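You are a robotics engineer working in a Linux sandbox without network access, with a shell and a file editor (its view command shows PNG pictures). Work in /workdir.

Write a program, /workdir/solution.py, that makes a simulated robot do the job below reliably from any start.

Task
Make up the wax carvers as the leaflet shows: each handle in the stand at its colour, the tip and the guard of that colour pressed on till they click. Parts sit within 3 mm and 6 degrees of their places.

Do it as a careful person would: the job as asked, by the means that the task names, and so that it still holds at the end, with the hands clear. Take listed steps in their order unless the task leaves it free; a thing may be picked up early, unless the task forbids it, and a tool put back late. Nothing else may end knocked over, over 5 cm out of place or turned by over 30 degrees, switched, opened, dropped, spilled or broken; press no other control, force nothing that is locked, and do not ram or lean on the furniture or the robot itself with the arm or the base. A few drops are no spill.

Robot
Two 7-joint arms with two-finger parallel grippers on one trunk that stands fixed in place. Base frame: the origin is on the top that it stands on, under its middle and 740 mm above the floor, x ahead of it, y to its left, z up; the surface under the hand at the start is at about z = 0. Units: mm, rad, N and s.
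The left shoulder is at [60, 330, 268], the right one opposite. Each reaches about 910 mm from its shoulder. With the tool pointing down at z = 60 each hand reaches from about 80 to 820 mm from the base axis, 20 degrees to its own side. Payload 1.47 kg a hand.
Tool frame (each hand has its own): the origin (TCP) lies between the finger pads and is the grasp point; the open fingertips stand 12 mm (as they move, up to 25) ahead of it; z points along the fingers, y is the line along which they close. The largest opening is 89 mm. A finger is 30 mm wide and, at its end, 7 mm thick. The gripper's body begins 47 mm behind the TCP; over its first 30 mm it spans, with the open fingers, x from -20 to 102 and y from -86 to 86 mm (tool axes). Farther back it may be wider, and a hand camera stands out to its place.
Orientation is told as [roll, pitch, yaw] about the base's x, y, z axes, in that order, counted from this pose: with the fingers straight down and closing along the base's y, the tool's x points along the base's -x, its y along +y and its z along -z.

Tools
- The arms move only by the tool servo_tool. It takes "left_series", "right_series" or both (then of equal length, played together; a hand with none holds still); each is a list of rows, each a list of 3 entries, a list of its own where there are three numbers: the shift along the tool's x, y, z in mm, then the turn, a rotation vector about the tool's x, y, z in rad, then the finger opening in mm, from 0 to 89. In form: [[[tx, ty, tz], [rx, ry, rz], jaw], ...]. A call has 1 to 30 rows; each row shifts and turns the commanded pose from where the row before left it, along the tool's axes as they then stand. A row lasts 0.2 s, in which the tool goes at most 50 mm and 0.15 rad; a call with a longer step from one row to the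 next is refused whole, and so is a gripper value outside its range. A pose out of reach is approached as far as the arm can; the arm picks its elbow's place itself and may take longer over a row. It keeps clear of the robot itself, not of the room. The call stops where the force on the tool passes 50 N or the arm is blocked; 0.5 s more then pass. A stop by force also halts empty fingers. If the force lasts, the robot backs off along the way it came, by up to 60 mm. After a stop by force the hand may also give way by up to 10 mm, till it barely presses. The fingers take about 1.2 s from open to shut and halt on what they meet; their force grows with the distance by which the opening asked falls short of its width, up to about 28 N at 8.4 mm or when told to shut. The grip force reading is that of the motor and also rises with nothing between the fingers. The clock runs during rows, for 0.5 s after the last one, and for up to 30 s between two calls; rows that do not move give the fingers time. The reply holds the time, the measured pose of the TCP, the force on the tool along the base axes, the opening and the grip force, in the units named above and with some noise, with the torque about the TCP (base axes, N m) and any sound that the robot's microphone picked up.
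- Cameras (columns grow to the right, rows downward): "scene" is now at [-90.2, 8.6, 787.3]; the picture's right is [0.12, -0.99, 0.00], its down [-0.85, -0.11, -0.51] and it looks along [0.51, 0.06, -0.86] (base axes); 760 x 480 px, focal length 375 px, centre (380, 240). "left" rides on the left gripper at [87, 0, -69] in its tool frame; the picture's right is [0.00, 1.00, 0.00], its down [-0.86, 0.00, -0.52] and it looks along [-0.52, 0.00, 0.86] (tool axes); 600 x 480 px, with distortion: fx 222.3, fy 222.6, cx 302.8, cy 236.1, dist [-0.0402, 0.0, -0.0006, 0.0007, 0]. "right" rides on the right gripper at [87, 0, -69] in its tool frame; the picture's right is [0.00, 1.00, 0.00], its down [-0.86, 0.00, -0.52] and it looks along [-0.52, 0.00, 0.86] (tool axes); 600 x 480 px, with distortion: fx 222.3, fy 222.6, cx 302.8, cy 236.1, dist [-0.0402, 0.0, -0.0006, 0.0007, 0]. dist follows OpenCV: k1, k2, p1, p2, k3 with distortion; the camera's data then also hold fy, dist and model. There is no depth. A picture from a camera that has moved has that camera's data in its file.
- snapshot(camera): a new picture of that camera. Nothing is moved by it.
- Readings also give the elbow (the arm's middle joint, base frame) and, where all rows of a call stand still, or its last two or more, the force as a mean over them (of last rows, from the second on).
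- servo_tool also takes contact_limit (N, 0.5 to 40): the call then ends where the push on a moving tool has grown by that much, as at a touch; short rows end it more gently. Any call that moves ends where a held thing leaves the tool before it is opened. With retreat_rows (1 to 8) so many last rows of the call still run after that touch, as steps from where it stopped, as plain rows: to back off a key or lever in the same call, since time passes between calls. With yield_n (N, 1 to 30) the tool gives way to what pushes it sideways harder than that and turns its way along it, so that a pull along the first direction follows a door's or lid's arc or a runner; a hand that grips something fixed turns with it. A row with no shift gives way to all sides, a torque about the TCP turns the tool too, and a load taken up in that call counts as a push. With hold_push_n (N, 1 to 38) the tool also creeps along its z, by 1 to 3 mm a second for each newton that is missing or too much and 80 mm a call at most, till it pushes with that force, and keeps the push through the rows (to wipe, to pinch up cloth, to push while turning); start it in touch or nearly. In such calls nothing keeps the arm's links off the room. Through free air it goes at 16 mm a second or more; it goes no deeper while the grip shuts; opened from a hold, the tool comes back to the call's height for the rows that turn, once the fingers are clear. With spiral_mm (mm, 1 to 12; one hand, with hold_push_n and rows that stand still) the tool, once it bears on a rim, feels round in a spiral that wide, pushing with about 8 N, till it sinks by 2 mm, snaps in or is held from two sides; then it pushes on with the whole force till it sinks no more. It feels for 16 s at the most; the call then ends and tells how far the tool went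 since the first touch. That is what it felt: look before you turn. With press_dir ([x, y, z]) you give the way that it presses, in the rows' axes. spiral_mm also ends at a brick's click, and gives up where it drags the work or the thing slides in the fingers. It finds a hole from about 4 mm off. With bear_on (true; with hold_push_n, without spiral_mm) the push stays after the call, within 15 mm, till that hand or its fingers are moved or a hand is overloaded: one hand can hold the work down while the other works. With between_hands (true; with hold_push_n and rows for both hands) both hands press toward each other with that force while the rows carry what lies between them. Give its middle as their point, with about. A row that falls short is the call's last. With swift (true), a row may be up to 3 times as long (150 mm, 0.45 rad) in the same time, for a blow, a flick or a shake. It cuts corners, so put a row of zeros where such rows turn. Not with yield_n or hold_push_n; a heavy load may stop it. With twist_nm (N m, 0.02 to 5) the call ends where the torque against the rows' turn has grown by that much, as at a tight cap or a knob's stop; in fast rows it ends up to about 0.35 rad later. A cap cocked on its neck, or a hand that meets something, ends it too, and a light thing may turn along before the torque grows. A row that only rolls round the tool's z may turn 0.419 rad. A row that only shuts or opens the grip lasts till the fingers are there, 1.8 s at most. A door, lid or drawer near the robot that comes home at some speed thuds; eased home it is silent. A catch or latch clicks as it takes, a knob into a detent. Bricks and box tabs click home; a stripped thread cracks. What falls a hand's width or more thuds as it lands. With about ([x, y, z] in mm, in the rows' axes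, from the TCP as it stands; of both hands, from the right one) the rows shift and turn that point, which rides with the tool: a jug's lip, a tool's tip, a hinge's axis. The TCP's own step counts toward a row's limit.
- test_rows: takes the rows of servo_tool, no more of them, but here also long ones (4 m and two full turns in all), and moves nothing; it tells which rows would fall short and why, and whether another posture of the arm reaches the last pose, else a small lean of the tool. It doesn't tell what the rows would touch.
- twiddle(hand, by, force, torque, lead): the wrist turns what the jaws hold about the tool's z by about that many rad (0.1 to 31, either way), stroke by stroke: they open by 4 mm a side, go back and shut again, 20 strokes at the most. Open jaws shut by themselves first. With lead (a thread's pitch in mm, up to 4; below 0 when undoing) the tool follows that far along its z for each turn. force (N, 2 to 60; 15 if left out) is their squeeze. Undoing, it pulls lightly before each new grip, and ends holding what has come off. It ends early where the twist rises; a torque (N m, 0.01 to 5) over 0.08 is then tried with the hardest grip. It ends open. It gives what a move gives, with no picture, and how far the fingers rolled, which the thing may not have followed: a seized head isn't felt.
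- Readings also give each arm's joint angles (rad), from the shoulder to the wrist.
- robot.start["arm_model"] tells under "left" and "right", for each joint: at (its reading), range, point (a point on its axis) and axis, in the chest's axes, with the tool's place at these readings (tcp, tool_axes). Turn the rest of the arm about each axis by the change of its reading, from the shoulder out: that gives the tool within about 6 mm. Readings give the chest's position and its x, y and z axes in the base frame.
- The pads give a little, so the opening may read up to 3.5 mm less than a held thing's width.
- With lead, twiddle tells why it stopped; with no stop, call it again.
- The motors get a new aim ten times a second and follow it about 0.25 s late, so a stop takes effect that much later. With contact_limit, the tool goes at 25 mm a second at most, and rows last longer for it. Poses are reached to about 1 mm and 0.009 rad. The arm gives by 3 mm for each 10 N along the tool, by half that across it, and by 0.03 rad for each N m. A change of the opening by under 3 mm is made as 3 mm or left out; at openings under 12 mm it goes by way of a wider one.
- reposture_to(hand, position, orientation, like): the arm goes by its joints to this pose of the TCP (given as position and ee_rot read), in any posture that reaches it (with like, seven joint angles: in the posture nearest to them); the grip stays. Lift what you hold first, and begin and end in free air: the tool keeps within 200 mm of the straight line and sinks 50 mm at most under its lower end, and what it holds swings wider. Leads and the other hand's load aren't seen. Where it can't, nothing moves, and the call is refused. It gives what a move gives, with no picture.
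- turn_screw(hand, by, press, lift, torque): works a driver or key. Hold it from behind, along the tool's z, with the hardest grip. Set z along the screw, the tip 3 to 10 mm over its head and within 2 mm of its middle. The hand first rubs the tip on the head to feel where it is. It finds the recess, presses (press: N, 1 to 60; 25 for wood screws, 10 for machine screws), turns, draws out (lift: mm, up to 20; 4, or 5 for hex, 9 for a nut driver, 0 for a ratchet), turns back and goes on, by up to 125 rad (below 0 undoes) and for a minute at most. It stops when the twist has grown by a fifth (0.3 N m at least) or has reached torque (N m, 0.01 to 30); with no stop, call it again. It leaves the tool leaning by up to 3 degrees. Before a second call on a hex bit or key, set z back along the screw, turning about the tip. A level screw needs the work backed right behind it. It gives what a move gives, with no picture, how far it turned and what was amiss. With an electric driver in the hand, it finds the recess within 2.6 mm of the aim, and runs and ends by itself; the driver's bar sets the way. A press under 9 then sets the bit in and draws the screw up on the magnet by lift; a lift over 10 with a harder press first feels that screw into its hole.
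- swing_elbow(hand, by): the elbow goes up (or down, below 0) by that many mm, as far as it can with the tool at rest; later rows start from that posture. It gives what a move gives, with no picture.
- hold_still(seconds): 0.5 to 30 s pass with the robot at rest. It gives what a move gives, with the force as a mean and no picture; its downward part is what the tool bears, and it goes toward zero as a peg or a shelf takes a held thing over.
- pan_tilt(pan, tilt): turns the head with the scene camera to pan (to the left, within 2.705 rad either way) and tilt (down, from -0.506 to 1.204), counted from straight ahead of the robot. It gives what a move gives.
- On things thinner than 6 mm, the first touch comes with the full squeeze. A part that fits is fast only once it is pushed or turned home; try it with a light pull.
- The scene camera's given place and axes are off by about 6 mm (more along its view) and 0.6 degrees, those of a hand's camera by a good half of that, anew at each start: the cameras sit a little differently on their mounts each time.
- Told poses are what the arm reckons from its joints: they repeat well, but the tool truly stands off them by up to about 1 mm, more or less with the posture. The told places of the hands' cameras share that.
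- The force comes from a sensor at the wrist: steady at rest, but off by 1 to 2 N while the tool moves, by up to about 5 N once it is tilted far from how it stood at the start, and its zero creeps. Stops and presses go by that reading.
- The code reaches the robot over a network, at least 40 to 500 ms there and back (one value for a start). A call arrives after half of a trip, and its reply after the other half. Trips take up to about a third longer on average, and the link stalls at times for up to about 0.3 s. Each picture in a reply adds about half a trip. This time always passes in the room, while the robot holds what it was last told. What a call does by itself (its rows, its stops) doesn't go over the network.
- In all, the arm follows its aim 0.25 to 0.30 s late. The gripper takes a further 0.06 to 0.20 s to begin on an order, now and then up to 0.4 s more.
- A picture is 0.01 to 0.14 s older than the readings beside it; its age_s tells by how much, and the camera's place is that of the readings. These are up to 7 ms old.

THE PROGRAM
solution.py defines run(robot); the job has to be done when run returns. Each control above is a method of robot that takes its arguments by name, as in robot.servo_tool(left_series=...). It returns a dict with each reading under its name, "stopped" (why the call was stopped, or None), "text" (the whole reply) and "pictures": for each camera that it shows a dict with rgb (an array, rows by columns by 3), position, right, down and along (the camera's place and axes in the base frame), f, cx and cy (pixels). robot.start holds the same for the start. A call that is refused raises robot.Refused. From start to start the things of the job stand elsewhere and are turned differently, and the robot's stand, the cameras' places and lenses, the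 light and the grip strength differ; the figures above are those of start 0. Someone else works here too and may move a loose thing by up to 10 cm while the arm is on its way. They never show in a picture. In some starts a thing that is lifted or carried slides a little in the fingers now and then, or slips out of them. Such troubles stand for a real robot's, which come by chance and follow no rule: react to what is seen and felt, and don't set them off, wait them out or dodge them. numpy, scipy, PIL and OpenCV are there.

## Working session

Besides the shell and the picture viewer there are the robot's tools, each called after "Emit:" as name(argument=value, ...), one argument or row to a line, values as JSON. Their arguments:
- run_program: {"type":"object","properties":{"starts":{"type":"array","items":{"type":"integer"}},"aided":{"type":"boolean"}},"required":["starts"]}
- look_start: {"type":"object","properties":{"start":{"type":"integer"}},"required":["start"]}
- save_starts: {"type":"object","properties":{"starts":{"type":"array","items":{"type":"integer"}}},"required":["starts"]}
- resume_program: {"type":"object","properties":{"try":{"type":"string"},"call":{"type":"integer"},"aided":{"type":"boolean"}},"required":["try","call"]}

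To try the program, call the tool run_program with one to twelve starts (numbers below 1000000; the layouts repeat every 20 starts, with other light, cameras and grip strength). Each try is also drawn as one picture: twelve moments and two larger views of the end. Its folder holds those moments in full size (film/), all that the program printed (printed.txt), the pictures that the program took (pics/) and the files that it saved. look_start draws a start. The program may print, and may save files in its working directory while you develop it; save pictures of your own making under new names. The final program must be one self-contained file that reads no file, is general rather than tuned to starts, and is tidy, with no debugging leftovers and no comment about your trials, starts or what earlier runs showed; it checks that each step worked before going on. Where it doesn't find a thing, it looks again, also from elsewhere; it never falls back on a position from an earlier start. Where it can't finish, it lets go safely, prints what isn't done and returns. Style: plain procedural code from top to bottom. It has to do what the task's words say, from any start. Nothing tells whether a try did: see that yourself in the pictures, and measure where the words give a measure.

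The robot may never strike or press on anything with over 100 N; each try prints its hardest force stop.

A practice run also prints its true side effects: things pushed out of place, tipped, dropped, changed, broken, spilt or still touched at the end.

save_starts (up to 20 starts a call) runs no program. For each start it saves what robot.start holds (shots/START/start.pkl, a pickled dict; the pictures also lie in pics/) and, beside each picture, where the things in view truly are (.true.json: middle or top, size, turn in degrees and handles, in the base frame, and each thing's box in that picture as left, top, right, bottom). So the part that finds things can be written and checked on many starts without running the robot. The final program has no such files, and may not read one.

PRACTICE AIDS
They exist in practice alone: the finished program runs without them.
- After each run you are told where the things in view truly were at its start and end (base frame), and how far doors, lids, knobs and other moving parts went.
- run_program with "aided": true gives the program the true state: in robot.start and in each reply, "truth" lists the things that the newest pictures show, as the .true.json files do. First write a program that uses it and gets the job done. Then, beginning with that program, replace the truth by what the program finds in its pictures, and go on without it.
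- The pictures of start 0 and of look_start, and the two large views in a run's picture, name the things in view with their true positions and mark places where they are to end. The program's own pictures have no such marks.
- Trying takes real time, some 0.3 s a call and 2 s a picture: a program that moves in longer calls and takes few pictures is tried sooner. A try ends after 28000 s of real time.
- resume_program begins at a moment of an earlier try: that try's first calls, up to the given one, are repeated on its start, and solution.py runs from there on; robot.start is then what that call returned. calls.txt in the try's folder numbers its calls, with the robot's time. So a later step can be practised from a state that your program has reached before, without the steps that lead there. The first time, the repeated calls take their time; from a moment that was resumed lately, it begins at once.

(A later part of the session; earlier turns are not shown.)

```bash
cd /workdir && cat src/80_look.py src/90_run.py; cat dev/trace.py dev/build.sh
```

```text
# ---------------------------------------------------------------- looking round

def look_twice(place, distance, first=None):
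    """Two slanting views of a place from different sides, by the hand named or the nearer one, else by the other."""
    first = first or ("left" if place[1] > 0 else "right")
    views = []
    for hand in (first, OTHER[first]):
        park(OTHER[hand])
        for swing in (0.8, -0.8):
            view = look_at(hand, place, distance, swing, -0.25)
            if view and all(np.linalg.norm(view["position"] - other["position"]) > 50 for other in views):
                views.append(view)
            if len(views) == 2:
                return views
    return views


def look_over(hand, places):
    """Views of the table from high up; the places are given for the left hand and mirrored for the right."""
    park(OTHER[hand])
    views = [look_at(hand, np.array([x, y if hand == "left" else -y, 0.0]), 330, 0, 0.25) for x, y in places]
    return [view for view in views if view]


def lost_parts():
    return [part for kind in ("handle", "guard", "tip") for part in world["parts"].values()
            if part["kind"] == kind and "foot" not in part and "hand" not in part]


def find_parts(parts, views, middle=(320, 0), reach=(360, 620)):
    """Looks for these parts in the views and notes the ones found."""
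    places = colour_spots(views, {part["colour"] for part in parts}, middle, reach)
    for part in parts:
        part.update(search(part, views, places[part["colour"]]) or {})


def forget(part):
    """Notes that a part's place is no longer known."""
    part["last"] = part.pop("foot", part.get("last"))
    part["home"] = False


def look_for_lost():
    """Looks for the parts whose places aren't known: round where they last were, then over the whole table."""
    views = []
    for part in lost_parts():
        if part.get("last") is not None and "foot" not in part:
            views += look_twice(part["last"] * [1, 1, 0], 280)
            find_boards(views, [kind for kind, board in world["boards"].items() if has_moved(board, views)], part["last"], 280)
            find_parts(lost_parts(), views, part["last"], 220)
    for places in (((330, 190), (300, 400), (330, 0)), ((150, 140), (480, 330), (460, 120), (200, 520))):
        for hand in HANDS[::-1]:
            if lost_parts():
                views += look_over(hand, places)
                park(hand)
                find_parts(lost_parts(), views + [snap("scene")])


def has_moved(board, views):
    """Whether the views show the bare table where a board was."""
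    points = board["foot"] + np.outer(np.linspace(-80, 80, 9), board["axis"])[None] + 6 * Z
    return max([sample(view, share(view, "table"), points).sum() for view in views], default=0) > 2.5


def is_bare(part, views):
    """Whether a view shows the table or wood where a part's paint should be."""
    middle = middle_of(part)[None, None]
    return any(sample(view, share(view, "table") + share(view, "wood") - share(view, part["colour"]), middle)[0, 0] > 0.6 for view in views)


def refresh(part, views):
    """Fits a part and the things round it anew to close views. What has been moved is looked for near by."""
    place = middle_of(part)
    for kind, board in list(world["boards"].items()):
        if has_moved(board, views):
            find_boards(views, [kind], board["foot"], 240)
        elif gap_to_solids(specks(place), board_solids(board)) < 70:
            fit = refine(board, views, [2 * X, 2 * Y], [0.015 * Z])
            if fit["match"] > match_of(board, views) + 0.02:
                world["boards"][kind] = fit
    gone = []
    for other in resting_parts():
        if not other["home"] and np.linalg.norm(middle_of(other) - place) < 110:
            fit = settle(refine(other, views, 2.5 * np.eye(3), 0.05 * across(other["axis"])), views)
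            if fit["match"] > LEAST_MATCH:
                other.update(right_way_round(fit, views) if other["kind"] == "tip" else fit)
            elif other is part or is_bare(other, views):
                forget(other)
                gone.append(other)
    if gone:
        find_parts(gone, views, place, 200)


def survey():
    """Finds the room, the cameras' true places, the stand with its colours, the boards and the parts."""
    head = develop("scene", link["robot"].start["pictures"]["scene"])
    for pan, tilt in ((0.0, 1.05), (0.15, 0.95), (-0.15, 1.15), (None, None)):
        if find_room(head):
            break
        if pan is None:
            raise RuntimeError("the stand isn't in sight")
        command("pan_tilt", pan=pan, tilt=tilt)
        head = snap("scene")
    world["solids"]["things not yet found"] = np.array([[0, 0, 1, 55.0]])
    for hand in HANDS:
        park(hand)
    head, views, of_stand = snap("scene"), [], []
    for hand in HANDS:
        park(OTHER[hand])
        of_stand += calibrate(hand)
        views += look_over(hand, ((330, 190), (300, 390)))
    read_dots(of_stand)
    fit = fit_mount([head], stand_known=True)
    if fit is not None:
        world["mounts"]["scene"] = fit[3:]
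        head = remounted(head, fit[3:])
        find_walls(head)
    views += of_stand + [head]
    find_boards(views, BOARDS, (300, 0), (330, 600))
    tell_boards_apart(views)
    for board in sorted(world["boards"].values(), key=lambda board: board["foot"][1]):
        views += look_twice(board["foot"] + 20 * Z, 200)
    del world["solids"]["things not yet found"]
    find_parts(lost_parts(), views)
    look_for_lost()


def watch(hand, places, blind):
    """Brings a hand's camera to see two places from a side that is well off the blind heading. Returns whether it could."""
    place, other = np.mean(places, axis=0), OTHER[hand]
    hiding = placed(np.vstack([PALM, finger_balls(16)]), *arms[other]["aim"])
    hiding = np.vstack([hiding] + [part_balls(part) for part in resting_parts() if np.linalg.norm((part["foot"] - place)[:2]) > 20])
    working = np.vstack([bulk(other, posture(other)) + [0, 0, rise, 0] for rise in (0, 35, -50)])
    own_side, ways = outward(hand, place) + np.pi, []
    for angle in own_side + np.radians(np.arange(-90, 91, 15)):
        for rise in np.radians([18, 28, 42]):
            sight = -np.cos(rise) * heading(angle) - np.sin(rise) * Z
            for distance in (175, 210, 250):
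                cost = 4 * (heading(angle) @ blind) ** 2 + rise + distance / 80 + 0.3 * (angle - own_side) ** 2
                ways += [(cost + extra, sight, distance, up) for extra, up in ((0, Z), (0.2, np.cross(Z, sight)), (0.2, np.cross(sight, Z)), (0.3, -Z))]
    for _, sight, distance, up in sorted(ways, key=lambda way: way[0])[:250]:
        eye, axes = place - distance * sight, frame(up, sight) @ frame(X, CAMERA_AIM).T
        pose = (eye - axes @ CAMERA_AT, axes)
        balls = hand_balls(hand, pose)
        if min(gap_to_balls(beads(eye, end, 2, 4), hiding) for end in places) > 0 and gap_to_balls(balls, hiding) > 25 and thing_gap(balls) > 20:
            if go_to_posture(hand, plan_posture(hand, [pose], other=working, least=18)):
                return True
    return False


def is_seen(part, views):
    """Whether a part is seen where it should stand."""
    fit = refine(dict(part, trust=0.5), views, [1.5 * X, 1.5 * Y, Z], [0.01 * X, 0.01 * Y], tries=64)
    link["dbg"] = [match_of(fit, [view]) for view in views]
    return max(match_of(fit, [view]) for view in views) > 0.24


# ---------------------------------------------------------------- the job

MOST_TRIES = 5


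def name_of(part):
    return f"the {part['colour']} {part['kind']}"


def recover():
    """After a setback: notes what has left the fingers, and draws each hand back from whatever it is close to."""
    command("hold_still", seconds=1.0)
    for part in world["parts"].values():
        if "hand" in part and not is_held(part):
            note_release(part)
            forget(part)
    for hand in sorted(HANDS, key=lambda hand: len(arms[hand]["load"])):
        pose, other = arms[hand]["aim"], OTHER[hand]
        balls = hand_balls(hand, pose)
        if not len(arms[hand]["load"]) and arms[hand]["jaw"] < 30:
            set_jaw(hand, max(link["reply"][hand + "_width"] + 6, 22))
        if min(thing_gap(balls), gap_to_balls(balls, hand_balls(other, arms[other]["aim"]))) < 20:
            glide(hand, (raised(pose, 60) if len(arms[hand]["load"]) else drawn_back(pose, 60))[0], contact_limit=15)


def next_part(kind):
    """The part of a kind to take on next, and the hand for it: one that is held, else the least tried and then the easiest."""
    under = {"tip": "handle", "guard": "tip"}.get(kind)
    waiting = [part for part in world["parts"].values() if part["kind"] == kind and not part["home"] and part["tries"] < MOST_TRIES
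               and (under is None or world["parts"][under, part["colour"]]["home"])]
    for part in waiting:
        if "hand" in part:
            return part, part["hand"]
    if any("foot" not in part for part in waiting):
        look_for_lost()
        for part in waiting:
            part["tries"] += "foot" not in part
    plans = []
    for part in sorted(waiting, key=lambda part: part["tries"]):
        plan = plan_pick(part) if "foot" in part else None
        plans.append((plan[0] + 3 * part["tries"], part, plan[1]) if plan else (100 + part["tries"], part, None))
        if plans[-1][0] < 4:
            break
    return min(plans, key=lambda plan: plan[0], default=(0, None, None))[1:]


def take_on(part, hand):
    """One try at bringing a part from where it is to its place. A part that can't go on as it is held is put down instead."""
    if "hand" in part:
        use = "move" if part["tries"] % 3 == 0 else "set" if is_end_on(part["grip"]) else "move" if abs(part["grip"][1][1]) > 0.5 else "pass"
    elif "foot" in part:
        use = pick_up(part, hand)
    else:
        raise RuntimeError("it is nowhere to be seen")
    if use == "move" or use == "pass" and not hand_over(part) or not set_in(part):
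        park(OTHER[part["hand"]])
        set_down(part)


def fit_all(kind):
    while True:
        part, hand = next_part(kind)
        if part is None:
            return
        part["tries"] += 1
        try:
            take_on(part, hand)
        except (RuntimeError, link["robot"].Refused) as trouble:
            print(f"setback with {name_of(part)}: {trouble}")
            recover()
            if "hand" in part and part["tries"] >= MOST_TRIES:
                set_down(part)


def inspect():
    """Looks at the finished stand; a part that isn't seen in its place counts as not done."""
    views = look_twice(world["stand"]["middle"] + 60 * Z, 240)
    for part in world["parts"].values():
        covered = part["kind"] == "tip" and world["parts"]["guard", part["colour"]]["home"]
        if part["home"] and not covered and len(views) == 2 and not is_seen(part, views):
            forget(part)


def leave():
    """Puts down what is still held and takes both hands clear."""
    for step in [recover] + [lambda part=part: "hand" in part and set_down(part) for part in world["parts"].values()] + [lambda hand=hand: park(hand) for hand in HANDS * 2]:
        try:
            step()
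        except (RuntimeError, link["robot"].Refused) as trouble:
            print(f"while clearing away: {trouble}")


def run(robot):
    link.update(robot=robot, reply=robot.start, clicked=False)
    world.update(parts={(kind, colour): {"kind": kind, "colour": colour, "home": False, "tries": 0} for kind in SHAPES for colour in COLOURS},
                 boards={}, solids={"table": np.array([[0, 0, 1, 0.0]])}, casts={}, mounts={})
    for hand in HANDS:
        read_arm_model(hand)
        arms[hand].update(aim=measured_pose(hand), jaw=89.0)
    try:
        survey()
        for _ in range(2):
            for kind in SHAPES:
                fit_all(kind)
            inspect()
            if all(part["home"] for part in world["parts"].values()):
                break
    except (RuntimeError, robot.Refused) as trouble:
        print(f"had to stop: {trouble}")
    leave()
    left = [name_of(part) + " (in place, but it gave no click)" * part["home"] for part in world["parts"].values() if not part["home"] or part.get("silent")]
    print("not done: " + ", ".join(left) if left else "all five carvers are made up")


# ================================================================ development trace (not part of the final program)
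import pickle, time, traceback
np.set_printoptions(precision=1, suppress=True, linewidth=220)
_NAMES = dict(red='ball', brown='needle', yellow='loop', blue='hook', purple='spoon')
_LOG = open('log.txt', 'w'); _KEEP = []; _TRUTH = []
def _say(*a):
    print(f"[{link['reply']['clock']:.0f}]", *a, file=_LOG, flush=True)
_command = command
def command(name, **a):
    try:
        r = _command(name, **a)
    except link['robot'].Refused as e:
        _say('   REFUSED', name, a.get('hand'), np.array(a.get('like', [0])).round(2).tolist(), 'from', posture(a['hand']).round(2).tolist() if 'hand' in a else '', str(e)[:90]); raise
    if name == 'snapshot':
        _TRUTH[:] = r.get('truth', []); link['pic'] = (a['camera'], r['pictures'][a['camera']])
    else:
        h = a.get('hand') or ('left' if 'left_series' in a else 'right')
        extra = [l[:170] for l in r['text'].split('\n') if l.strip() and not any(k in l for k in ('joint', 'elbow:', 'chest', 'head pan', 'ee_rot', '_position', '_ft_', '_width', '_grip_force', 'clock', 'mean force'))]
        extra = [l.split('; the commanded')[0].replace('the force on the tool changed by as much as was asked', 'contact') for l in extra]
        if 'pushes' in link: link['pushes'].append((round(r[h + '_position'][2], 1), round(r[h + '_ft_force'][2])))
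        if extra and extra != ['heard: snap'] or 'hold_push_n' in a:
            _say('   ', name[:5], h, {k: v for k, v in a.items() if k in ('contact_limit', 'hold_push_n', 'spiral_mm')}, np.array(r[h + '_position']), 'F', np.array(r[h + '_ft_force']), 'w', r[h + '_width'], ' | '.join(extra))
    return r
_develop = develop
def develop(camera, picture):
    return dict(_develop(camera, picture), raw=picture, truth=list(_TRUTH))
def _err(p, views):
    L = dict(handle=97, tip=50 if p['colour'] == 'red' else 54, guard=63)[p['kind']]; c = p['foot'] + p['axis'] * L / 2
    T = [t for v in views for t in v['truth'] if t['name'] == dict(handle=_NAMES[p['colour']] + ' carver handle', tip=_NAMES[p['colour']] + ' tip', guard='tip guard')[p['kind']]]
    if not T: return ''
    t = min(T, key=lambda t: np.linalg.norm(c - t['centre']))
    return f"err {c - t['centre']} tilt {np.degrees(np.arccos(np.clip(p['axis'][2], -1, 1))):.1f}/{t['tilt']}"
def _keep(tag, part, views):
    _KEEP.append(dict(tag=tag, part=dict(part), clock=link['reply']['clock'], reply={k: v for k, v in link['reply'].items() if k not in ('pictures', 'truth')},
                      holes={h: arms[h].get('holes') for h in HANDS}, views=[dict(cam=v['camera'], pic=dict(v['raw'], rgb=cv2.imencode('.png', v['raw']['rgb'])[1]), truth=v['truth']) for v in views]))
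def _wrap(name, before=None, after=None):
    f = globals()[name]
    def g(*a, **k):
        if before: before(*a, **k)
        try:
            r = f(*a, **k)
        except RuntimeError as e:
            _say('  !!', name, e); raise
        if after: after(r, *a, **k)
        return r
    globals()[name] = g
def _g(grip): return f"foot {grip[0]} pitch {np.degrees(np.arctan2(grip[1][0], -grip[1][2])):.1f}"
def _take(p, h):
    _say('==', name_of(p), 'try', p['tries'], h)
    if link['reply']['clock'] > 1700: raise ValueError('too long')
_wrap('take_on', _take)
_wrap('refresh', lambda p, v: _keep('refresh', p, v), lambda r, p, v: _say(' refresh', *((p['foot'], p['axis'].round(2).tolist(), round(p['match'], 2), _err(p, v)) if 'foot' in p else ['lost'])))
_wrap('pick_up', None, lambda r, p, f: _say(' picked', p['hand'], r, _g(p['grip']), 'w', link['reply'][p['hand'] + '_width']))
_wrap('fit_held', lambda p, v: (_keep('held', p, v), link.update(was=p['grip'])), lambda r, p, v: _say(' held', p['hand'], _g(link['was']), '->', _g(p['grip']), round(r['match'], 2), _err(r, v)))
_wrap('follow_slide', lambda p, v: _keep('slide', p, [v]), lambda r, p, v: _say(' slide', p['hand'], r, np.array(link['dbg']).round(2).tolist(), _g(p['grip']), _err(dict(p, foot=held_pose(p)[0], axis=held_pose(p)[1]), [v])))
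_wrap('is_seen', lambda p, v: _keep('seen', p, v), lambda r, p, v: _say(' seen', name_of(p), r, np.array(link['dbg'], float).round(2).tolist()))
_wrap('find_socket', None, lambda r, v, t, a: _say(' socket', None if r is None else r - t))
for _n in ('lower_in', 'tap_in'):
    _wrap(_n, None, lambda r, p, t: _say(' lowered', r, 'foot', held_pose(p)[0] - hole_of(p['hand'], p), 'click', link['clicked']))
_wrap('press_home', lambda h: link.update(pushes=[]), lambda r, h: _say(' pressed', link['clicked'], link.pop('pushes')))
_wrap('press_tip_again', None, lambda r, *a: _say(' tip again', r, link['clicked']))
_wrap('hand_over', None, lambda r, p: _say(' handed', r, measured_pose(p['hand'])[0]))
_wrap('set_down', None, lambda r, p: _say(' set down', p['foot']))
_wrap('press_on_top', None, lambda r, *a: _say(' pressed on top', link['clicked']))
_wrap('set_in', None, lambda r, p: _say(' set in', r))
_wrap('watch', None, lambda r, h, pl, b: _say(' watch', h, r, measured_pose(h)[0] - np.mean(pl, axis=0)))
_wrap('look_for_lost', lambda: lost_parts() and _say(' LOST', [name_of(p) for p in lost_parts()]))
_wrap('survey', None, lambda r: _say('surveyed', world['stand']['middle'], {k: round(float(b['match']), 2) for k, b in world['boards'].items()}, [round(float(p.get('match', 0)), 2) for p in world['parts'].values()]))
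_run = run
def run(robot):
    t0 = time.process_time()
    try:
        _run(robot)
    except Exception:
        _say(traceback.format_exc()); raise
    finally:
        _say('cpu', time.process_time() - t0)
        pickle.dump(dict(keep=_KEEP, start=robot.start, world=world), open('data.pkl', 'wb'))
#!/bin/bash
cd /workdir
if [ "$1" = final ]; then cat src/*.py > solution.py; else cat src/*.py dev/trace.py > solution.py; fi
python3 -m pyflakes solution.py 2>/dev/null; python3 -c "import ast;ast.parse(open('solution.py').read())"; wc -l solution.py
```

```bash
cd /workdir && cat src/70_plan.py src/40_see.py
```

```text
# ---------------------------------------------------------------- choosing grips
# A grip is a part's foot and axis in the tool's axes.

SEAT = {"handle": 10.0, "tip": 96.0, "guard": 93.0}       # height of a part's foot when it is home
RIM = {"handle": STAND_TOP, "tip": 107.0, "guard": 150.0}  # height of the top of what takes it
WIDTH = {"handle": 13.0, "tip": 10.0, "guard": 16.0}
OPENINGS = {"handle": (30, 22), "tip": (28, 19), "guard": (32, 26, 22)}
HOVER = 70.0


def grip_at(pitch, along, depth, shift=0.0):
    """The part's point this far along it lies at (shift, 0, depth). At a pitch of 0 degrees the hand is end on, over its top."""
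    axis = np.array([np.sin(np.radians(pitch)), 0, -np.cos(np.radians(pitch))])
    return np.array([shift, 0, depth]) - along * axis, axis


def end_grips(kind):
    """Grips with which a part can be set in, each with its cost. A leaning hand reaches nearer to its arm's foot."""
    if kind == "tip":
        return [(0, grip_at(0, 18, 19.5)), (1.2, grip_at(25, 19.5, 20, -9)), (1.2, grip_at(-25, 19.5, 20, 9)), (3, grip_at(0, 23.5, 19.5))]
    along = {"handle": 87, "guard": 56}[kind]
    return [(0, grip_at(0, along, 0))] + [(1.2, grip_at(pitch, along - 6, 7)) for pitch in (25, -25)]


def side_grips(kind, alongs):
    """Grips across a lying part, each with its cost; the fingertips pass its axis as far as what it lies on allows."""
    grips = []
    for rank, along in enumerate(alongs):
        for extra, below in enumerate({"handle": (10, 5), "tip": (4,), "guard": (6.5, 4.5)}[kind]):
            for tilt, inset in ((0, 15), (20, 9), (-20, 9), (35, 7), (-35, 7)):
                depth = 25 - (below - inset * abs(np.sin(np.radians(tilt)))) / np.cos(np.radians(tilt))
                grips += [(0.3 * rank + 0.8 * extra + abs(tilt) / 20, grip_at(side * (90 - tilt), along, depth, side * np.sign(tilt) * (15 - inset)))
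                          for side in (1, -1) if depth < 24]
    return grips


def is_end_on(grip):
    return grip[1][2] < -0.75


def pose_for(grip, foot, axis, toward):
    """The tool pose that has a part there in this grip; the hand, or end on its camera, is on the side named."""
    axes = frame(toward, axis) @ frame(X if is_end_on(grip) else -Z, grip[1]).T
    return foot - axes @ grip[0], axes


def drawn_back(pose, distance=HOVER):
    return pose[0] - distance * pose[1][:, 2], pose[1]


def raised(pose, rise):
    return pose[0] + rise * Z, pose[1]


def hole_of(hand, part):
    return arms[hand]["holes"][world["hole"][part["colour"]]] * [1, 1, 0]


def plan_setting(hand, part, grip):
    """The heading of the hand's camera with which it can set a part in, or None."""
    hole, kind = hole_of(hand, part), part["kind"]
    rest = bulk(OTHER[hand], PARKED)
    neighbours = np.vstack([NO_BALLS] + [part_balls(other) for other in resting_parts() if other["colour"] != part["colour"]])
    for angle in np.radians([0, 20, -20, 45, -45, 70, -70, 95, -95, 180, 135, -135]):
        poses = [pose_for(grip, hole + z * Z, Z, heading(angle)) for z in (RIM[kind] + 60, SEAT[kind])]
        balls = placed(np.vstack([PALM, finger_balls(OPENINGS[kind][0])]), *poses[1])
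        if min(gap_to_solids(balls, solids()), gap_to_balls(balls, neighbours)) > 4 and plan_posture(hand, poses, 30, rest) is not None:
            return heading(angle)
    return None


def plan_takings(giver, part, grip):
    """The ways, best first, in which the other hand can take a held part end on: its grip, opening and pose in the giver's axes."""
    holding = np.vstack([PALM, finger_balls(WIDTH[part["kind"]] + 2)])
    jaw, ways = OPENINGS[part["kind"]][0], []
    for cost, end_grip in end_grips(part["kind"]):
        found = []
        for extra, toward in ((0, Y), (0, -Y), (0.4, Z), (0.5, -Z)):
            pose = pose_for(end_grip, *grip, toward)
            if gap_to_balls(placed(finger_balls(jaw), *pose), holding) > 0.5 and gap_to_balls(placed(PALM, *pose), holding) > 12:
                found.append((cost + extra, end_grip, jaw, pose))
        if found and plan_setting(OTHER[giver], part, end_grip) is not None:
            ways += found
    return [way[1:] for way in sorted(ways, key=lambda way: way[0])]


def plan_meeting(giver, part, grip):
    """Where the giver holds a part out, as low as there is room: its posture and the taker's grip, opening and side. Else None."""
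    taker, middle = OTHER[giver], grip[0] + 45 * grip[1]
    takings, load = plan_takings(giver, part, grip), part_balls(dict(part, foot=grip[0], axis=grip[1]))
    onward = -np.pi / 2 if giver == "left" else np.pi / 2
    places = [(x, y, z) for z in (150, 200, 250, 300) for x, y in ((340, 0), (270, 0), (400, 0), (330, 130), (330, -130))]
    for end_grip, jaw, (position, axes) in takings[:6]:
        both = np.vstack([PALM, finger_balls(jaw), load, placed(np.vstack([PALM, finger_balls(jaw)]), position, axes)])
        for place, swing in [(place, swing) for swing in (0, 0.5, -0.5) for place in places]:
            turned = frame(heading(onward + swing), -Z) @ frame(Z - axes[:, 2], Z + axes[:, 2]).T
            giving = (place - turned @ middle, turned)
            taking = (giving[0] + turned @ position, turned @ axes)
            if thing_gap(placed(both, *giving), part) < 25:
                continue
            hands = np.vstack([placed(PALM, *taking), placed(PALM, *drawn_back(taking))])
            angles = plan_posture(giver, [giving, drawn_back(giving, 50)], jaw, hands, 10)
            if angles is not None and plan_posture(taker, [drawn_back(taking), taking], jaw, bulk(giver, angles), 10) is not None:
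                return angles, end_grip, jaw, taking[1][:, 0]
    return None


def pick_options(part):
    """The ways to take a resting part that leave the hand clear: (cost, use, grip, opening, side), where use is what can follow."""
    kind, axis = part["kind"], part["axis"]
    if axis[2] > 0.8:
        ways = [(cost, "set", grip, jaw, heading(angle)) for cost, grip in end_grips(kind) for jaw in OPENINGS[kind][:2]
                for angle in np.arange(0, 2 * np.pi, np.pi / 12)]
    else:
        low, high = {"handle": ((43, 30, 18), (58, 72)), "tip": ((1,), (18,)), "guard": ((12, 7, 2), (22, 32, 44, 56))}[kind]
        ways = [(cost + extra, use, grip, jaw, Z) for use, extra, alongs in (("pass", 0, low), ("move", 8, high))
                for cost, grip in side_grips(kind, alongs) for jaw in OPENINGS[kind]]
        if kind == "guard":
            ways += [(10 + abs(shift) / 9, "move", (np.array([shift, -31.5 * side, 13]), side * Y), 75, Z) for shift in (0, 9, -9, 13, -13) for side in (1, -1)]
    near = np.vstack([NO_BALLS] + [part_balls(other) for other in resting_parts(part) if np.linalg.norm(other["foot"] - part["foot"]) < 260])
    under = middle_of(part) - (WIDTH[kind] / 2 + 2.5) * Z
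    beds = [solid for solid in solids() if gap_to_solids(specks(under), [solid]) < 0 or solid is world["solids"]["table"]]
    beside = [solid for solid in solids() if gap_to_solids(specks(under), [solid]) >= 0 and solid is not world["solids"]["table"]]
    options = []
    for cost, use, grip, jaw, toward in ways:
        pose = pose_for(grip, part["foot"], axis, toward)
        shut = 63 if jaw > 63 else WIDTH[kind]
        fingers, palm = placed(np.vstack([finger_balls(jaw), finger_balls(shut)]), *pose), placed(PALM, *pose)
        if gap_to_solids(fingers, beds) < 0.3:
            continue
        gap = min(min(gap_to_solids(balls, beside), gap_to_balls(balls, near)) - margin for balls, margin in ((fingers, 0), (palm, 6)))
        if gap > -0.5:
            play = (jaw - shut) / 2
            options.append((cost + 5 / (gap + 1.5) + 4 / play + (9 if gap < 0.8 else 0), use, grip, jaw, toward))
    return options


def plan_pick(part):
    """The best way to take a resting part so that the job can go on from there: (cost, hand, use, grip, opening, side), or None."""
    options = []
    for cost, use, grip, jaw, toward in pick_options(part):
        position, axes = pose_for(grip, part["foot"], part["axis"], toward)
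        for hand in HANDS:
            reach = np.linalg.norm((position - arms[hand]["points"][0])[:2])
            twist = np.arccos(np.clip(unit(axes[:, 0] * [1, 1, 0]) @ heading(outward(hand, position)), -1, 1))
            options.append((cost + abs(reach - 350) / 400 + 0.1 * twist ** 2, hand, use, grip, jaw, toward))
    goes_on, reached = {}, {}
    for option in sorted(options, key=lambda option: option[0]):
        _, hand, use, grip, jaw, toward = option
        pose, key = pose_for(grip, part["foot"], part["axis"], toward), (hand, *grip[0], *grip[1])
        if not goes_on.get(key, True) or not reached.get((*key, *toward), True):
            continue
        reached[(*key, *toward)] = plan_posture(hand, [drawn_back(pose), pose], jaw, bulk(OTHER[hand], PARKED), 12) is not None
        if reached[(*key, *toward)]:
            goes_on[key] = use == "move" or {"set": plan_setting, "pass": plan_meeting}[use](hand, part, grip) is not None
            if goes_on[key]:
                return option
    return None


# ---------------------------------------------------------------- pictures

TABLE_TINT = np.array([-0.15, 0.0, -0.34])   # log of the table's colour against its green
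CAMERA_AT, CAMERA_AIM = np.array([87.0, 0.0, -69.0]), np.array([-0.37, 0.0, 0.93])   # in the tool's axes; the aim clears the fingers
# Hue in linear light (degrees), how far from it still counts, and the least saturation. Light off the wood warms yellow to amber.
LOOKS = {"red": (1, 6.5, 0.3), "brown": (13, 6, 0.33), "wood": (26.5, 7, 0.33), "yellow": (37, 5.5, 0.66), "amber": (31, 6, 0.79),
         "brass": (34, 9, 0.66), "table": (100, 42, 0.13), "blue": (222, 22, 0.27), "purple": (290, 42, 0.25)}


def develop(camera, picture):
    """A picture with its colours balanced on the table and its camera's place corrected."""
    rgb = cv2.GaussianBlur(picture["rgb"].astype(np.float32), (0, 0), 0.6) + 1
    tint = np.log(rgb[::4, ::4] / rgb[::4, ::4, 1:2]).reshape(-1, 3)
    table = (tint[:, 0] < 0) & (tint[:, 2] < -0.15) & (tint.sum(1) < -0.3) & (rgb[::4, ::4, 1].ravel() > 50)
    if table.mean() > 0.1:
        world["casts"].setdefault(camera, []).append(TABLE_TINT - np.median(tint[table], axis=0))
    rgb *= np.exp(np.median(world["casts"].get(camera, [np.zeros(3)]), axis=0))
    view = {"camera": camera, "rgb": rgb, "shares": {}, "lens": np.array(picture.get("dist", np.zeros(5)), float),
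            "hue": cv2.cvtColor((rgb / 255) ** 2.2 * 255, cv2.COLOR_RGB2HSV)[..., 0], "saturation": 1 - rgb.min(2) / rgb.max(2),
            "matrix": np.array([[picture["f"], 0, picture["cx"]], [0, picture.get("fy", picture["f"]), picture["cy"]], [0, 0, 1]]),
            "told": (np.array(picture["position"], float),
                     Rotation.from_matrix(np.column_stack([picture[k] for k in ("right", "down", "along")])).as_matrix())}
    return remounted(view, world["mounts"].get(camera, np.zeros(6)))


def remounted(view, mount):
    """The view with its camera shifted and turned on its mount (in the camera's own axes)."""
    position, axes = view["told"]
    return dict(view, position=position + axes @ mount[:3], axes=axes @ turn(mount[3:]))


def snap(camera):
    return develop(camera, command("snapshot", camera=camera)["pictures"][camera])


def look_at(hand, place, distance, swing=0.0, lean=0.0):
    """A hand's picture of a place, or None. At no swing the camera is on the far side; with lean it looks more steeply down."""
    for further, change in [(further, change) for change in (0, 0.4, -0.4, 0.9, -0.9, 1.5, -1.5) for further in (0, 50, 110)]:
        for slant in (lean, 0.0, -0.35):
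            axes = frame(heading(outward(hand, place) + swing + change), -Z) @ turn(slant * Y)
            pose = (place - axes @ ((distance + further) * CAMERA_AIM + CAMERA_AT), axes)
            if thing_gap(hand_balls(hand, pose)) > 22 and travel(hand, [pose]):
                return snap(hand)
    return None


def share(view, look):
    """For each pixel, from 0 to 1, how well it has that look."""
    if look not in view["shares"]:
        hue, spread, least = LOOKS[look]
        off = ((view["hue"] - hue + 180) % 360 - 180) / spread
        match = np.clip(2.5 - 2 * np.abs(off), 0, 1) * np.clip((view["saturation"] - least) / 0.12 + 0.5, 0, 1) * np.clip(view["rgb"].max(2) / 10 - 1.2, 0, 1)
        view["shares"][look] = np.maximum(match, share(view, "amber")) if look == "yellow" else match
    return view["shares"][look]


def project(view, points):
    """Pixels of points; those behind the camera or far beside it land outside the picture."""
    local = (np.asarray(points, float) - view["position"]) @ view["axes"]
    depth = np.maximum(local[..., 2], np.hypot(local[..., 0], local[..., 1]) / 2.4 + 1e-6)
    x, y = local[..., 0] / depth, local[..., 1] / depth
    k1, k2, p1, p2, k3 = view["lens"]
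    r2 = x * x + y * y
    gain = 1 + r2 * (k1 + r2 * (k2 + r2 * k3))
    bent = np.stack([x * gain + 2 * p1 * x * y + p2 * (r2 + 2 * x * x), y * gain + p1 * (r2 + 2 * y * y) + 2 * p2 * x * y], -1)
    return bent * np.diag(view["matrix"])[:2] + view["matrix"][:2, 2]


def in_picture(view, points, margin=3):
    pixels = project(view, points)
    return ((pixels > margin) & (pixels < np.array(view["rgb"].shape[1::-1]) - margin)).all(-1)


def sight_lines(view, pixels):
    flat = cv2.undistortPoints(np.ascontiguousarray(pixels, float).reshape(-1, 1, 2), view["matrix"], view["lens"])[:, 0]
    return unit(np.column_stack([flat, np.ones(len(flat))]) @ view["axes"].T)


def on_level(view, pixels, z):
    """Where the sight lines through pixels meet a level plane."""
    lines = sight_lines(view, pixels)
    return view["position"] + lines * (z - view["position"][2]) / np.minimum(lines[:, 2:], -1e-3)


def sample(view, image, points):
    """An image of the view's size, read where it shows a table of points (rows, columns, 3)."""
    return cv2.remap(image, project(view, points).astype(np.float32), None, cv2.INTER_LINEAR)


def level_grid(middle, reach, z, cell):
    """Points on a level plane round a middle; rows go along x and columns along y."""
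    x, y = (middle[i] + cell * np.arange(-int(side / cell), int(side / cell) + 1) for i, side in enumerate(np.broadcast_to(reach, 2)))
    return np.stack(np.broadcast_arrays(x[:, None], y[None], float(z)), -1)


def best_match(evidence, grid, angles, reach, pattern, favour=0.0):
    """Slides and turns a pattern(along, aside) of weights over a level map; returns the best score, place and angle."""
    offsets = level_grid((0, 0), reach, 0, grid[1, 0, 0] - grid[0, 0, 0])
    best = (-np.inf, None, None)
    for angle in angles:
        weights = pattern(offsets @ heading(angle), offsets @ heading(angle + np.pi / 2))
        weights = weights / np.where(weights > 0, weights[weights > 0].sum(), -weights[weights < 0].sum())
        scores = cv2.filter2D(evidence.astype(np.float32), -1, weights.astype(np.float32), borderType=cv2.BORDER_CONSTANT) + favour
        if scores.max() > best[0]:
            best = (scores.max(), grid[np.unravel_index(scores.argmax(), scores.shape)], angle)
    return best


def slab_pattern(length, width, rim):
    def pattern(along, aside):
        outside = np.maximum(np.abs(along) - length / 2, np.abs(aside) - width / 2)
        return np.clip(-outside, -1, 1) * (outside < rim)
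    return pattern
```

```bash
cd /workdir && cat src/60_find.py; cat dev/off.py dev/ed.py
```

```text
# ---------------------------------------------------------------- finding the parts

LEAST_MATCH = 0.33   # a fit that shows less of its outline than this is not believed


def edge_match(view, look, points, normals, depth, band, joint=False, trust=0.0):
    """How clearly the view shows the edge of something of that look at each point, from 0 to 1.

    Normals point out of it. At a joint, what lies beyond the edge may have the same look.
    Trust is the share that an edge of any colour gets, for shade and the light off the stand change colours.
    """
    width = np.maximum(band, np.linalg.norm(points - view["position"], axis=-1, keepdims=True) / view["matrix"][0, 0])
    inner, core, outer = (project(view, points + normals * step).astype(np.float32) for step in (-np.minimum(width, depth), -depth, width))
    colours = [cv2.remap(view["rgb"], pixels, None, cv2.INTER_LINEAR) for pixels in (inner, outer)]
    step = np.abs(colours[0] - colours[1]).sum(-1) / ((colours[0] + colours[1]).sum(-1) + 40)
    match = step / (step + 0.1) * (colours[1][..., 0] > 0)
    if look == "steel":
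        return match
    own = [cv2.remap(share(view, look), pixels, None, cv2.INTER_LINEAR) for pixels in (inner, core, outer)]
    return match * (trust + (1 - trust) * np.maximum(np.maximum(own[0], own[1]) - np.where(joint, 0, own[2]), 0))


def board_match(view, board, feet, axes, band):
    """For each guessed pose of a board, how much of its outline the view shows."""
    length, width, top = BOARDS[board["kind"]]
    feet, axes = feet[:, None], axes[:, None]
    long, short = np.linspace(-0.46, 0.46, 14) * length, np.linspace(-0.35, 0.35, 5) * width
    along = np.r_[long, long, np.repeat([-length / 2, length / 2], 5)][:, None]
    aside = np.r_[np.repeat([-width / 2, width / 2], 14), short, short][:, None]
    normals = np.fix(along * 2 / length) * axes + np.fix(aside * 2 / width) * np.cross(Z, axes)
    points = feet + along * axes + aside * np.cross(Z, axes)
    points[..., 2] = top * (((points - view["position"]) * normals).sum(-1) > 0)
    return edge_match(view, "wood", points, normals, 5.0, band).mean(1)


def outline_match(view, part, feet, axes, band):
    """For each guessed pose of a part, how much of its coloured outline the view shows, from 0 to 1."""
    if part["kind"] in BOARDS:
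        return board_match(view, part, feet, axes, band)
    shape, matches = SHAPES[part["kind"]], []
    feet, axes = feet[:, None], axes[:, None]
    for index, (low, high, radius, look) in enumerate(shape):
        if look not in ("paint", "brass", "steel"):
            continue
        count = int(np.clip((high - low) / 4.5, 2, 9))
        arc = np.linspace(-0.7, 0.7, 5)
        along = np.r_[np.tile(np.linspace(low + 1.5, high - 1.5, count), 2), np.repeat([low, high], 5)][:, None]
        aside = np.r_[np.repeat([-1, 1], count), arc, arc][:, None]
        end = np.r_[np.zeros(2 * count), np.repeat([-1, 1], 5)][:, None]
        centres = feet + along * axes
        ray = unit(centres - view["position"])
        facing = (ray * axes).sum(-1, keepdims=True)
        side = unit(np.cross(axes, ray))
        onward, near = np.cross(ray, side), np.cross(axes, side)
        at_window = (part["kind"] == "guard") & (end == (1 if index == 0 else -1))
        bulge = np.sqrt(1 - aside ** 2)
        points = centres + radius * (aside * side + bulge * near * np.where(at_window, 1, np.sign(end * facing)))
        normals = unit(aside * side * np.where(at_window, 0, np.where(end == 0, 1, np.abs(facing))) + end * bulge * onward)
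        rounded = (end != 0) & ~at_window & (look == "paint")
        points = points - normals * rounded * bulge * ROUNDING[part["kind"]] * (np.abs(facing) + np.sqrt(1 - facing ** 2) - 1)
        depth = np.where(end == 0, 0.7 * radius, min(0.7 * radius, (high - low) / 2))
        at_ferrule = (part["kind"] == "handle") & (end[:, 0] == (1 if index == 0 else -1))
        match = edge_match(view, part["colour"] if look == "paint" else look, points, normals, depth, band, at_ferrule, part.get("trust", 0.0))
        matches.append(match[:, np.r_[:2 * count, 2 * count + 1:2 * count + (4 if index == 0 else 1)]] if look == "steel" else match)
    return np.hstack(matches).mean(1)


def sharpness(view, place):
    """Pixels per mm at a place; nothing where the view doesn't show it."""
    return in_picture(view, place, 8) * view["matrix"][0, 0] / np.linalg.norm(place - view["position"], axis=-1)


def sharpest(views, place, count=5):
    return sorted(views, key=lambda view: -sharpness(view, place))[:count]


def match_of(thing, views):
    """How well the views bear a thing's pose out; of many views, the two worst may have it hidden."""
    matches = [outline_match(view, thing, thing["foot"][None], thing["axis"][None], 1.5)[0] for view in views]
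    return np.sort(matches)[-max(2, len(views) - 2):].mean()


def refine(thing, views, shifts, tilts, pivot=None, tries=160):
    """The thing moved to where it best fits the views. Shifts and tilts are the ways it may be off, each by about that much."""
    pivot = middle_of(thing) if pivot is None else pivot
    ways = np.array([[*shift, 0, 0, 0] for shift in shifts] + [[0, 0, 0, *tilt] for tilt in tilts])
    weights = np.array([sharpness(view, middle_of(thing)) for view in views]) + 1e-6
    mean, spread, band = np.zeros(len(ways)), np.eye(len(ways)), np.linalg.norm(shifts, axis=1).max() * 0.7

    def posed(amounts):
        turns = turn(amounts @ ways[:, 3:])
        return pivot + amounts @ ways[:, :3] + turns @ (thing["foot"] - pivot), turns @ thing["axis"]
    for _ in range(10):
        amounts = DICE.multivariate_normal(mean, spread, tries)
        scores = weights @ [outline_match(view, thing, *posed(amounts), band) for view in views] / weights.sum()
        best = amounts[np.argsort(0.003 * (amounts ** 2).sum(1) - scores)[:tries // 8]]
        spread = 0.3 * spread + 0.7 * (best - mean).T @ (best - mean) / len(best)
        mean, band = best.mean(0), band * 0.72
    feet, axes = posed(mean[None])
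    fit = dict(thing, foot=feet[0], axis=axes[0])
    return dict(fit, match=match_of(fit, views))


def fixtures():
    return [faces for name, faces in world["solids"].items() if name in ("stand", "leaflet", "back wall", "left wall")]


def find_boards(views, kinds, middle, reach):
    """Looks for the loose wooden boards within reach of a place; the clearest is taken first."""
    grid = level_grid(middle, reach, 12, 3)
    weights = [sharpness(view, grid) for view in views]
    evidence = sum(weight * sample(view, share(view, "wood") - share(view, "table"), grid) for view, weight in zip(views, weights)) / (sum(weights) + 0.1)
    kinds = list(kinds)
    while kinds:
        taken = fixtures() + [board_solids(board)[0] for kind, board in world["boards"].items() if kind not in kinds]
        free = np.where(gap_to_solids(specks(grid * [1, 1, 0]), taken) > 6, evidence, -0.5)
        fits = []
        for kind in kinds:
            _, place, angle = best_match(free, grid, np.radians(np.arange(0, 180, 4)), 120, slab_pattern(*BOARDS[kind][:2], 12))
            fits.append(refine({"kind": kind, "foot": place * [1, 1, 0], "axis": heading(angle)}, sharpest(views, place, 6), [5 * X, 5 * Y], [0.04 * Z]))
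        best = max(fits, key=lambda fit: fit["match"])
        if best["match"] < 0.15:
            break
        world["boards"][best["kind"]] = best
        kinds.remove(best["kind"])


def block_places(board):
    """Where the feet of the five tips stand in the tip block."""
    return board["foot"] + np.outer(np.arange(-80, 81, 40), board["axis"]) + 9 * Z


def tell_boards_apart(views):
    """The tip block and the guard board differ in height alone, so the one that shows more collars is taken as the block."""
    def collars(kind):
        places = block_places(world["boards"][kind])[None] + 18 * Z
        return sum(sample(view, share(view, colour), places).sum() for view in sharpest(views, places[0, 2]) for colour in COLOURS)
    pair = ("tip block", "guard board")
    if all(kind in world["boards"] for kind in pair) and collars(pair[1]) > collars(pair[0]):
        for kind, board in zip(pair, [world["boards"][kind] for kind in pair[::-1]]):
            world["boards"][kind] = refine(dict(board, kind=kind), sharpest(views, board["foot"], 6), [3 * X, 3 * Y], [0.02 * Z])


def colour_spots(views, colours, middle, reach):
    """For each colour, the places near the table at which several views agree on it, the clearest first."""
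    grid = np.array([level_grid(middle, reach, z, 3) for z in (7, 18, 28, STAND_TOP + 7)])
    total, votes, voters = 0.3, dict.fromkeys(colours, 0), dict.fromkeys(colours, 0)
    for view in views:
        pixels, weight = project(view, grid).astype(np.float32), sharpness(view, grid) ** 2
        total = total + weight
        for colour in colours:
            seen = np.array([cv2.remap(share(view, colour), level, None, cv2.INTER_LINEAR) for level in pixels])
            votes[colour], voters[colour] = votes[colour] + weight * seen, voters[colour] + (seen > 0.3)
    free, found = gap_to_solids(specks(grid), fixtures()) > 2, {}
    for colour in colours:
        clear = ndimage.uniform_filter(votes[colour] / total * (voters[colour] >= 2) * free, (1, 2, 2))
        peaks = (clear == ndimage.maximum_filter(clear, (7, 5, 5))) & (clear > 0.08)
        found[colour] = grid[peaks][np.argsort(-clear[peaks])]
    return found


def settle(part, views):
    """Fits a part anew as lying level or standing upright, if that is nearly how it is, and beds it on what is under it."""
    lean = 0.5 if part["kind"] == "tip" else 0.11
    if abs(part["axis"][2]) < lean:
        axis, tilts = unit(part["axis"] * [1, 1, 0]), [0.06 * Z]
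    elif part["axis"][2] > np.cos(2 * lean):
        axis, tilts = Z, []
    else:
        return part
    fit = refine(dict(part, foot=middle_of(part) - np.mean(painted_length(part)[:2]) * axis, axis=axis), views, 2 * np.eye(3), tilts, tries=96)
    beds = np.array([0, 12, 20, STAND_TOP]) + (painted_length(part)[2] if tilts else 0)
    beds = {"handle": np.r_[beds, 23], "tip": beds if tilts else np.array([9]), "guard": beds}[part["kind"]]
    off = beds[np.argmin(np.abs(beds - fit["foot"][2]))] - fit["foot"][2]
    return dict(fit, foot=fit["foot"] + off * (abs(off) < 2.5 or not tilts and abs(off) < 5) * Z)


def is_borne(part):
    """Whether a loose part rests on something, neither sunk into it nor afloat. A tip stands only in its block."""
    upright = part["axis"][2] > 0.8
    sunk = gap_to_solids(specks(middle_of(part)), solids()) < (-4 if upright else 1.5)
    afloat = thing_gap(part_balls(part), world["parts"][part["kind"], part["colour"]]) > 5
    return not (sunk or afloat or upright and part["kind"] == "tip")


def search_block(part, views):
    """The best fit of a tip as standing in the tip block."""
    taken = [other["foot"] for other in resting_parts(part) if other["kind"] == "tip"]
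    fits = [refine(dict(part, foot=foot, axis=Z), sharpest(views, foot), [2 * X, 2 * Y], [], tries=48)
            for foot in block_places(world["boards"]["tip block"]) if all(np.linalg.norm(foot - other) > 10 for other in taken)]
    return max(fits, key=lambda fit: fit["match"], default={"match": 0})


def search(part, views, places):
    """The best fit of a loose part at one of these spots of its colour, or None."""
    if part["kind"] == "tip" and "tip block" in world["boards"]:
        fit = search_block(part, views)
        if fit["match"] > LEAST_MATCH:
            return fit
    others = np.vstack([NO_BALLS] + [part_balls(other) for other in resting_parts(part) if other["colour"] == part["colour"]])
    low, high, _ = painted_length(part)
    axes = np.array([heading(angle) for angle in np.arange(0, 2 * np.pi, np.pi / 16)] + [Z])
    steps = np.linspace(low + 4, high - 4, int((high - low) / 5))
    axes, steps = np.repeat(axes, len(steps), 0), np.tile(steps, len(axes))[:, None]
    guesses = []
    for place in places[gap_to_balls(specks(places), others) > 4][:12]:
        near, feet = sharpest(views, place), place - steps * axes
        scores = np.sort([outline_match(view, part, feet, axes, 4) for view in near], axis=0)[-3:].mean(0) * (feet[:, 2] > -4)
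        for chosen in (axes[:, 2] > 0.5, axes[:, 2] < 0.5, axes @ axes[scores.argmax()] < -0.5):
            best = np.argmax(scores * chosen)
            guesses.append((scores[best] * chosen[best], near, dict(part, foot=feet[best], axis=axes[best])))
    fits = [settle(refine(guess, near, 4 * np.eye(3), 0.12 * across(guess["axis"]), tries=96), near)
            for _, near, guess in sorted(guesses, key=lambda guess: -guess[0])[:6]]
    fits = [fit for fit in fits if fit["match"] > LEAST_MATCH and gap_to_balls(specks(middle_of(fit)), others) > 1 and is_borne(fit)]
    fit = max(fits, key=lambda fit: fit["match"], default=None)
    return fit and right_way_round(fit, views)


def right_way_round(part, views):
    """A lying part, turned end for end if the views show it the other way round."""
    middle = middle_of(part)
    if part["axis"][2] > 0.8 or part["kind"] == "guard" or part["kind"] == "handle" and part["colour"] != "yellow":
        return part
    if part["kind"] == "tip":
        lead, pivot = stem_side(part, sharpest(views, middle, 4)), middle
    else:
        fellows = [other["axis"] @ part["axis"] for other in resting_parts() if other["kind"] == "handle" and other["colour"] != "yellow"
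                   and abs(other["axis"] @ part["axis"]) > 0.98 and abs(other["foot"][2] - part["foot"][2]) < 3 < part["foot"][2] - 15]
        lead, pivot = sum(fellows) or gleam_side(part, sharpest(views, middle, 4)), part["foot"] + 48.5 * part["axis"]
    return part if lead > 0 else dict(part, foot=2 * pivot - part["foot"], axis=-part["axis"])


def strip(view, part, alongs, asides):
    """The colours on a grid that lies along a part's axis and faces the camera."""
    side = unit(np.cross(part["axis"], middle_of(part) - view["position"]))
    return sample(view, view["rgb"], part["foot"] + np.asarray(alongs)[:, None, None] * part["axis"] + np.asarray(asides)[:, None] * side)


def stem_side(tip, views):
    """Above 0 if a tip's long stem is seen where its axis points, below 0 if on the other side of its collar."""
    def streak(view, alongs):
        light = np.log(strip(view, tip, alongs, np.arange(-6, 6.1, 0.5)) + 15)
        left, centre, right = light[:, :-12], light[:, 6:-6], light[:, 12:]
        return np.median(np.minimum(np.abs(centre - left), np.abs(centre - right)).sum(-1).max(1))
    beyond = np.arange(20, 31.0)
    return sum(streak(view, 18 + beyond) - streak(view, 18 - beyond) for view in views)


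def gleam_side(handle, views):
    """Above 0 if the end that a yellow handle's axis points to is the ferrule, which has the paint's colour but not its evenness."""
    marks = []
    for view in views:
        foot, low, high, top = (strip(view, handle, start + np.arange(0, 7, 2), np.linspace(-5.5, 5.5, 9)).mean(0) for start in (4, 16, 73, 87))
        marks.append(np.abs(top - high).sum() / (top + high + 1).sum() - np.abs(foot - low).sum() / (foot + low + 1).sum())
    return np.mean(marks)


def find_socket(view, top, axis):
    """Where the view shows the dark socket in a ferrule's end, within 5 mm of this place; else None."""
    steps, (first, second) = np.arange(-10, 10.1, 0.25), across(axis)
    grid = top + steps[:, None, None] * first + steps[:, None] * second
    light = sample(view, view["rgb"], grid)[..., :2].mean(-1)
    brass = sample(view, np.maximum(share(view, "brass"), share(view, "wood")), grid)
    soft, ring = ndimage.gaussian_filter(np.log(light + 8), 1.5), [np.round(15 * heading(angle)[:2]).astype(int) for angle in np.arange(12) * np.pi / 6]
    darker = np.sort([np.roll(soft, shift, (0, 1)) for shift in ring], axis=0)[1] - ndimage.gaussian_filter(soft, 2.5)
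    darker *= (np.mean([np.roll(brass, shift, (0, 1)) for shift in ring], axis=0) > 0.4) * (np.linalg.norm(grid - top, axis=-1) < 5)
    if darker.max() < 0.17:
        return None
    centre = grid[np.unravel_index(darker.argmax(), darker.shape)]
    for _ in range(3):
        radius = np.linalg.norm(grid - centre, axis=-1)
        rim, pit = np.percentile(light[np.abs(radius - 3.75) < 0.4], 25), light[radius < 1.5].min()
        weights = np.clip((rim - light) / max(rim - pit, 1) - 0.3, 0, 0.3) * (radius < 3.2) + 1e-9 * (radius < 1)
        centre = (weights[..., None] * grid).sum((0, 1)) / weights.sum()
    return centre
import sys,pickle,types,time,glob
for f in sorted(glob.glob('/workdir/src/*.py')): exec(compile(open(f).read(),f,'exec'))
exec(open('/workdir/dev/aid.py').read())
np.set_printoptions(precision=2,suppress=True,linewidth=200)
def load(run):
    D=pickle.load(open(f'/workdir/runs/{run}/data.pkl','rb')); setup(types.SimpleNamespace(start=D['start'])); return D
def save(im,name='a'): cv2.imwrite(f'/workdir/pics/{name}.png',np.clip(im,0,255).astype(np.uint8)[:,:,::-1])
def tile(ims,cols):
    h=max(i.shape[0] for i in ims);w=max(i.shape[1] for i in ims)
    o=np.zeros((h*((len(ims)+cols-1)//cols),w*cols,3),np.float32)
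    for k,i in enumerate(ims): o[k//cols*h:k//cols*h+i.shape[0],k%cols*w:k%cols*w+i.shape[1]]=i
    return o
def shot(s):
    S=pickle.load(open(f'/workdir/shots/{s}/start.pkl','rb')); setup(types.SimpleNamespace(start=S)); return S
RUNS=sorted(p.split('/')[-1] for p in glob.glob('/workdir/runs/01[45]_start*'))
RUNS=sorted(RUNS,key=lambda r:int(r.split('start')[1]))
def scene(run,tags=('parked','stand','survey')):
    D=load(run); world['mounts']=D['mounts']
    v=develop('scene',D['data'][0]['pic']); find_room(v); world['stand']=D['stand']
    f=fit_mount([v],True)
    if f is not None: world['mounts']['scene']=f[3:]; find_room(remounted(v,f[3:]))
    else: print('no scene fit')
    world['stand']=D['stand']; world['solids']['stand']=block(D['stand']['middle'],D['stand']['angle'],254,64,STAND_TOP)
    V=[dict(develop(d['cam'],d['pic']),tag=d['tag']) for d in D['data'] if d['tag'] in tags]
    T={}
    for d in D['data']:
        for t in d['truth']: T[(t['name'],tuple(t['centre']))]=t
    world['parts']={(k,c):dict(kind=k,colour=c) for k in SHAPES for c in COLOURS}
    return D,V,list(T.values())
LEN=dict(handle=97,tip=54,guard=63)
def error(p,T):
    c=p['foot']+p['axis']*(LEN[p['kind']]-4*(p['kind']=='tip' and p['colour']=='red'))/2
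    key={'handle':'carver handle','tip':' tip','guard':'tip guard'}[p['kind']]
    cand=[t for t in T if t['name'].endswith(key) and (p['kind']=='guard' or NAMES[t['name'].split()[0]]==p['colour'])]
    t=min(cand,key=lambda t:np.linalg.norm(c-t['centre']))
    return c-t['centre'],t
def keeps(run):
    D=pickle.load(open(f'/workdir/runs/{run}/data.pkl','rb')); setup(types.SimpleNamespace(start=D['start']))
    world.update(D['world']); return D['keep']
def views_of(k):
    return [dict(develop(v['cam'],dict(v['pic'],rgb=cv2.imdecode(v['pic']['rgb'],1))),truth=v['truth']) for v in k['views']]
def crop(view,place,half=50,zoom=4,gain=1.0,marks=()):
    u,v=project(view,place); M=np.array([[zoom,0,zoom*(half-u)],[0,zoom,zoom*(half-v)]])
    im=np.clip(cv2.warpAffine(view['rgb']*gain,M,(2*half*zoom,2*half*zoom),flags=cv2.INTER_CUBIC),0,255)
    for m in marks:
        p=(project(view,m)-[u,v]+half)*zoom; cv2.circle(im,tuple(int(round(x)) for x in p),2,(0,255,255),-1)
    return im
def sub(path, old, new):
    path='/workdir/'+path; s=open(path).read(); assert s.count(old)==1,(path,old,s.count(old)); open(path,'w').write(s.replace(old,new))
def between(path, a, b, new):
    path='/workdir/'+path; s=open(path).read(); i=s.index(a); j=s.index(b,i) if b else len(s); open(path,'w').write(s[:i]+new+s[j:])
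```

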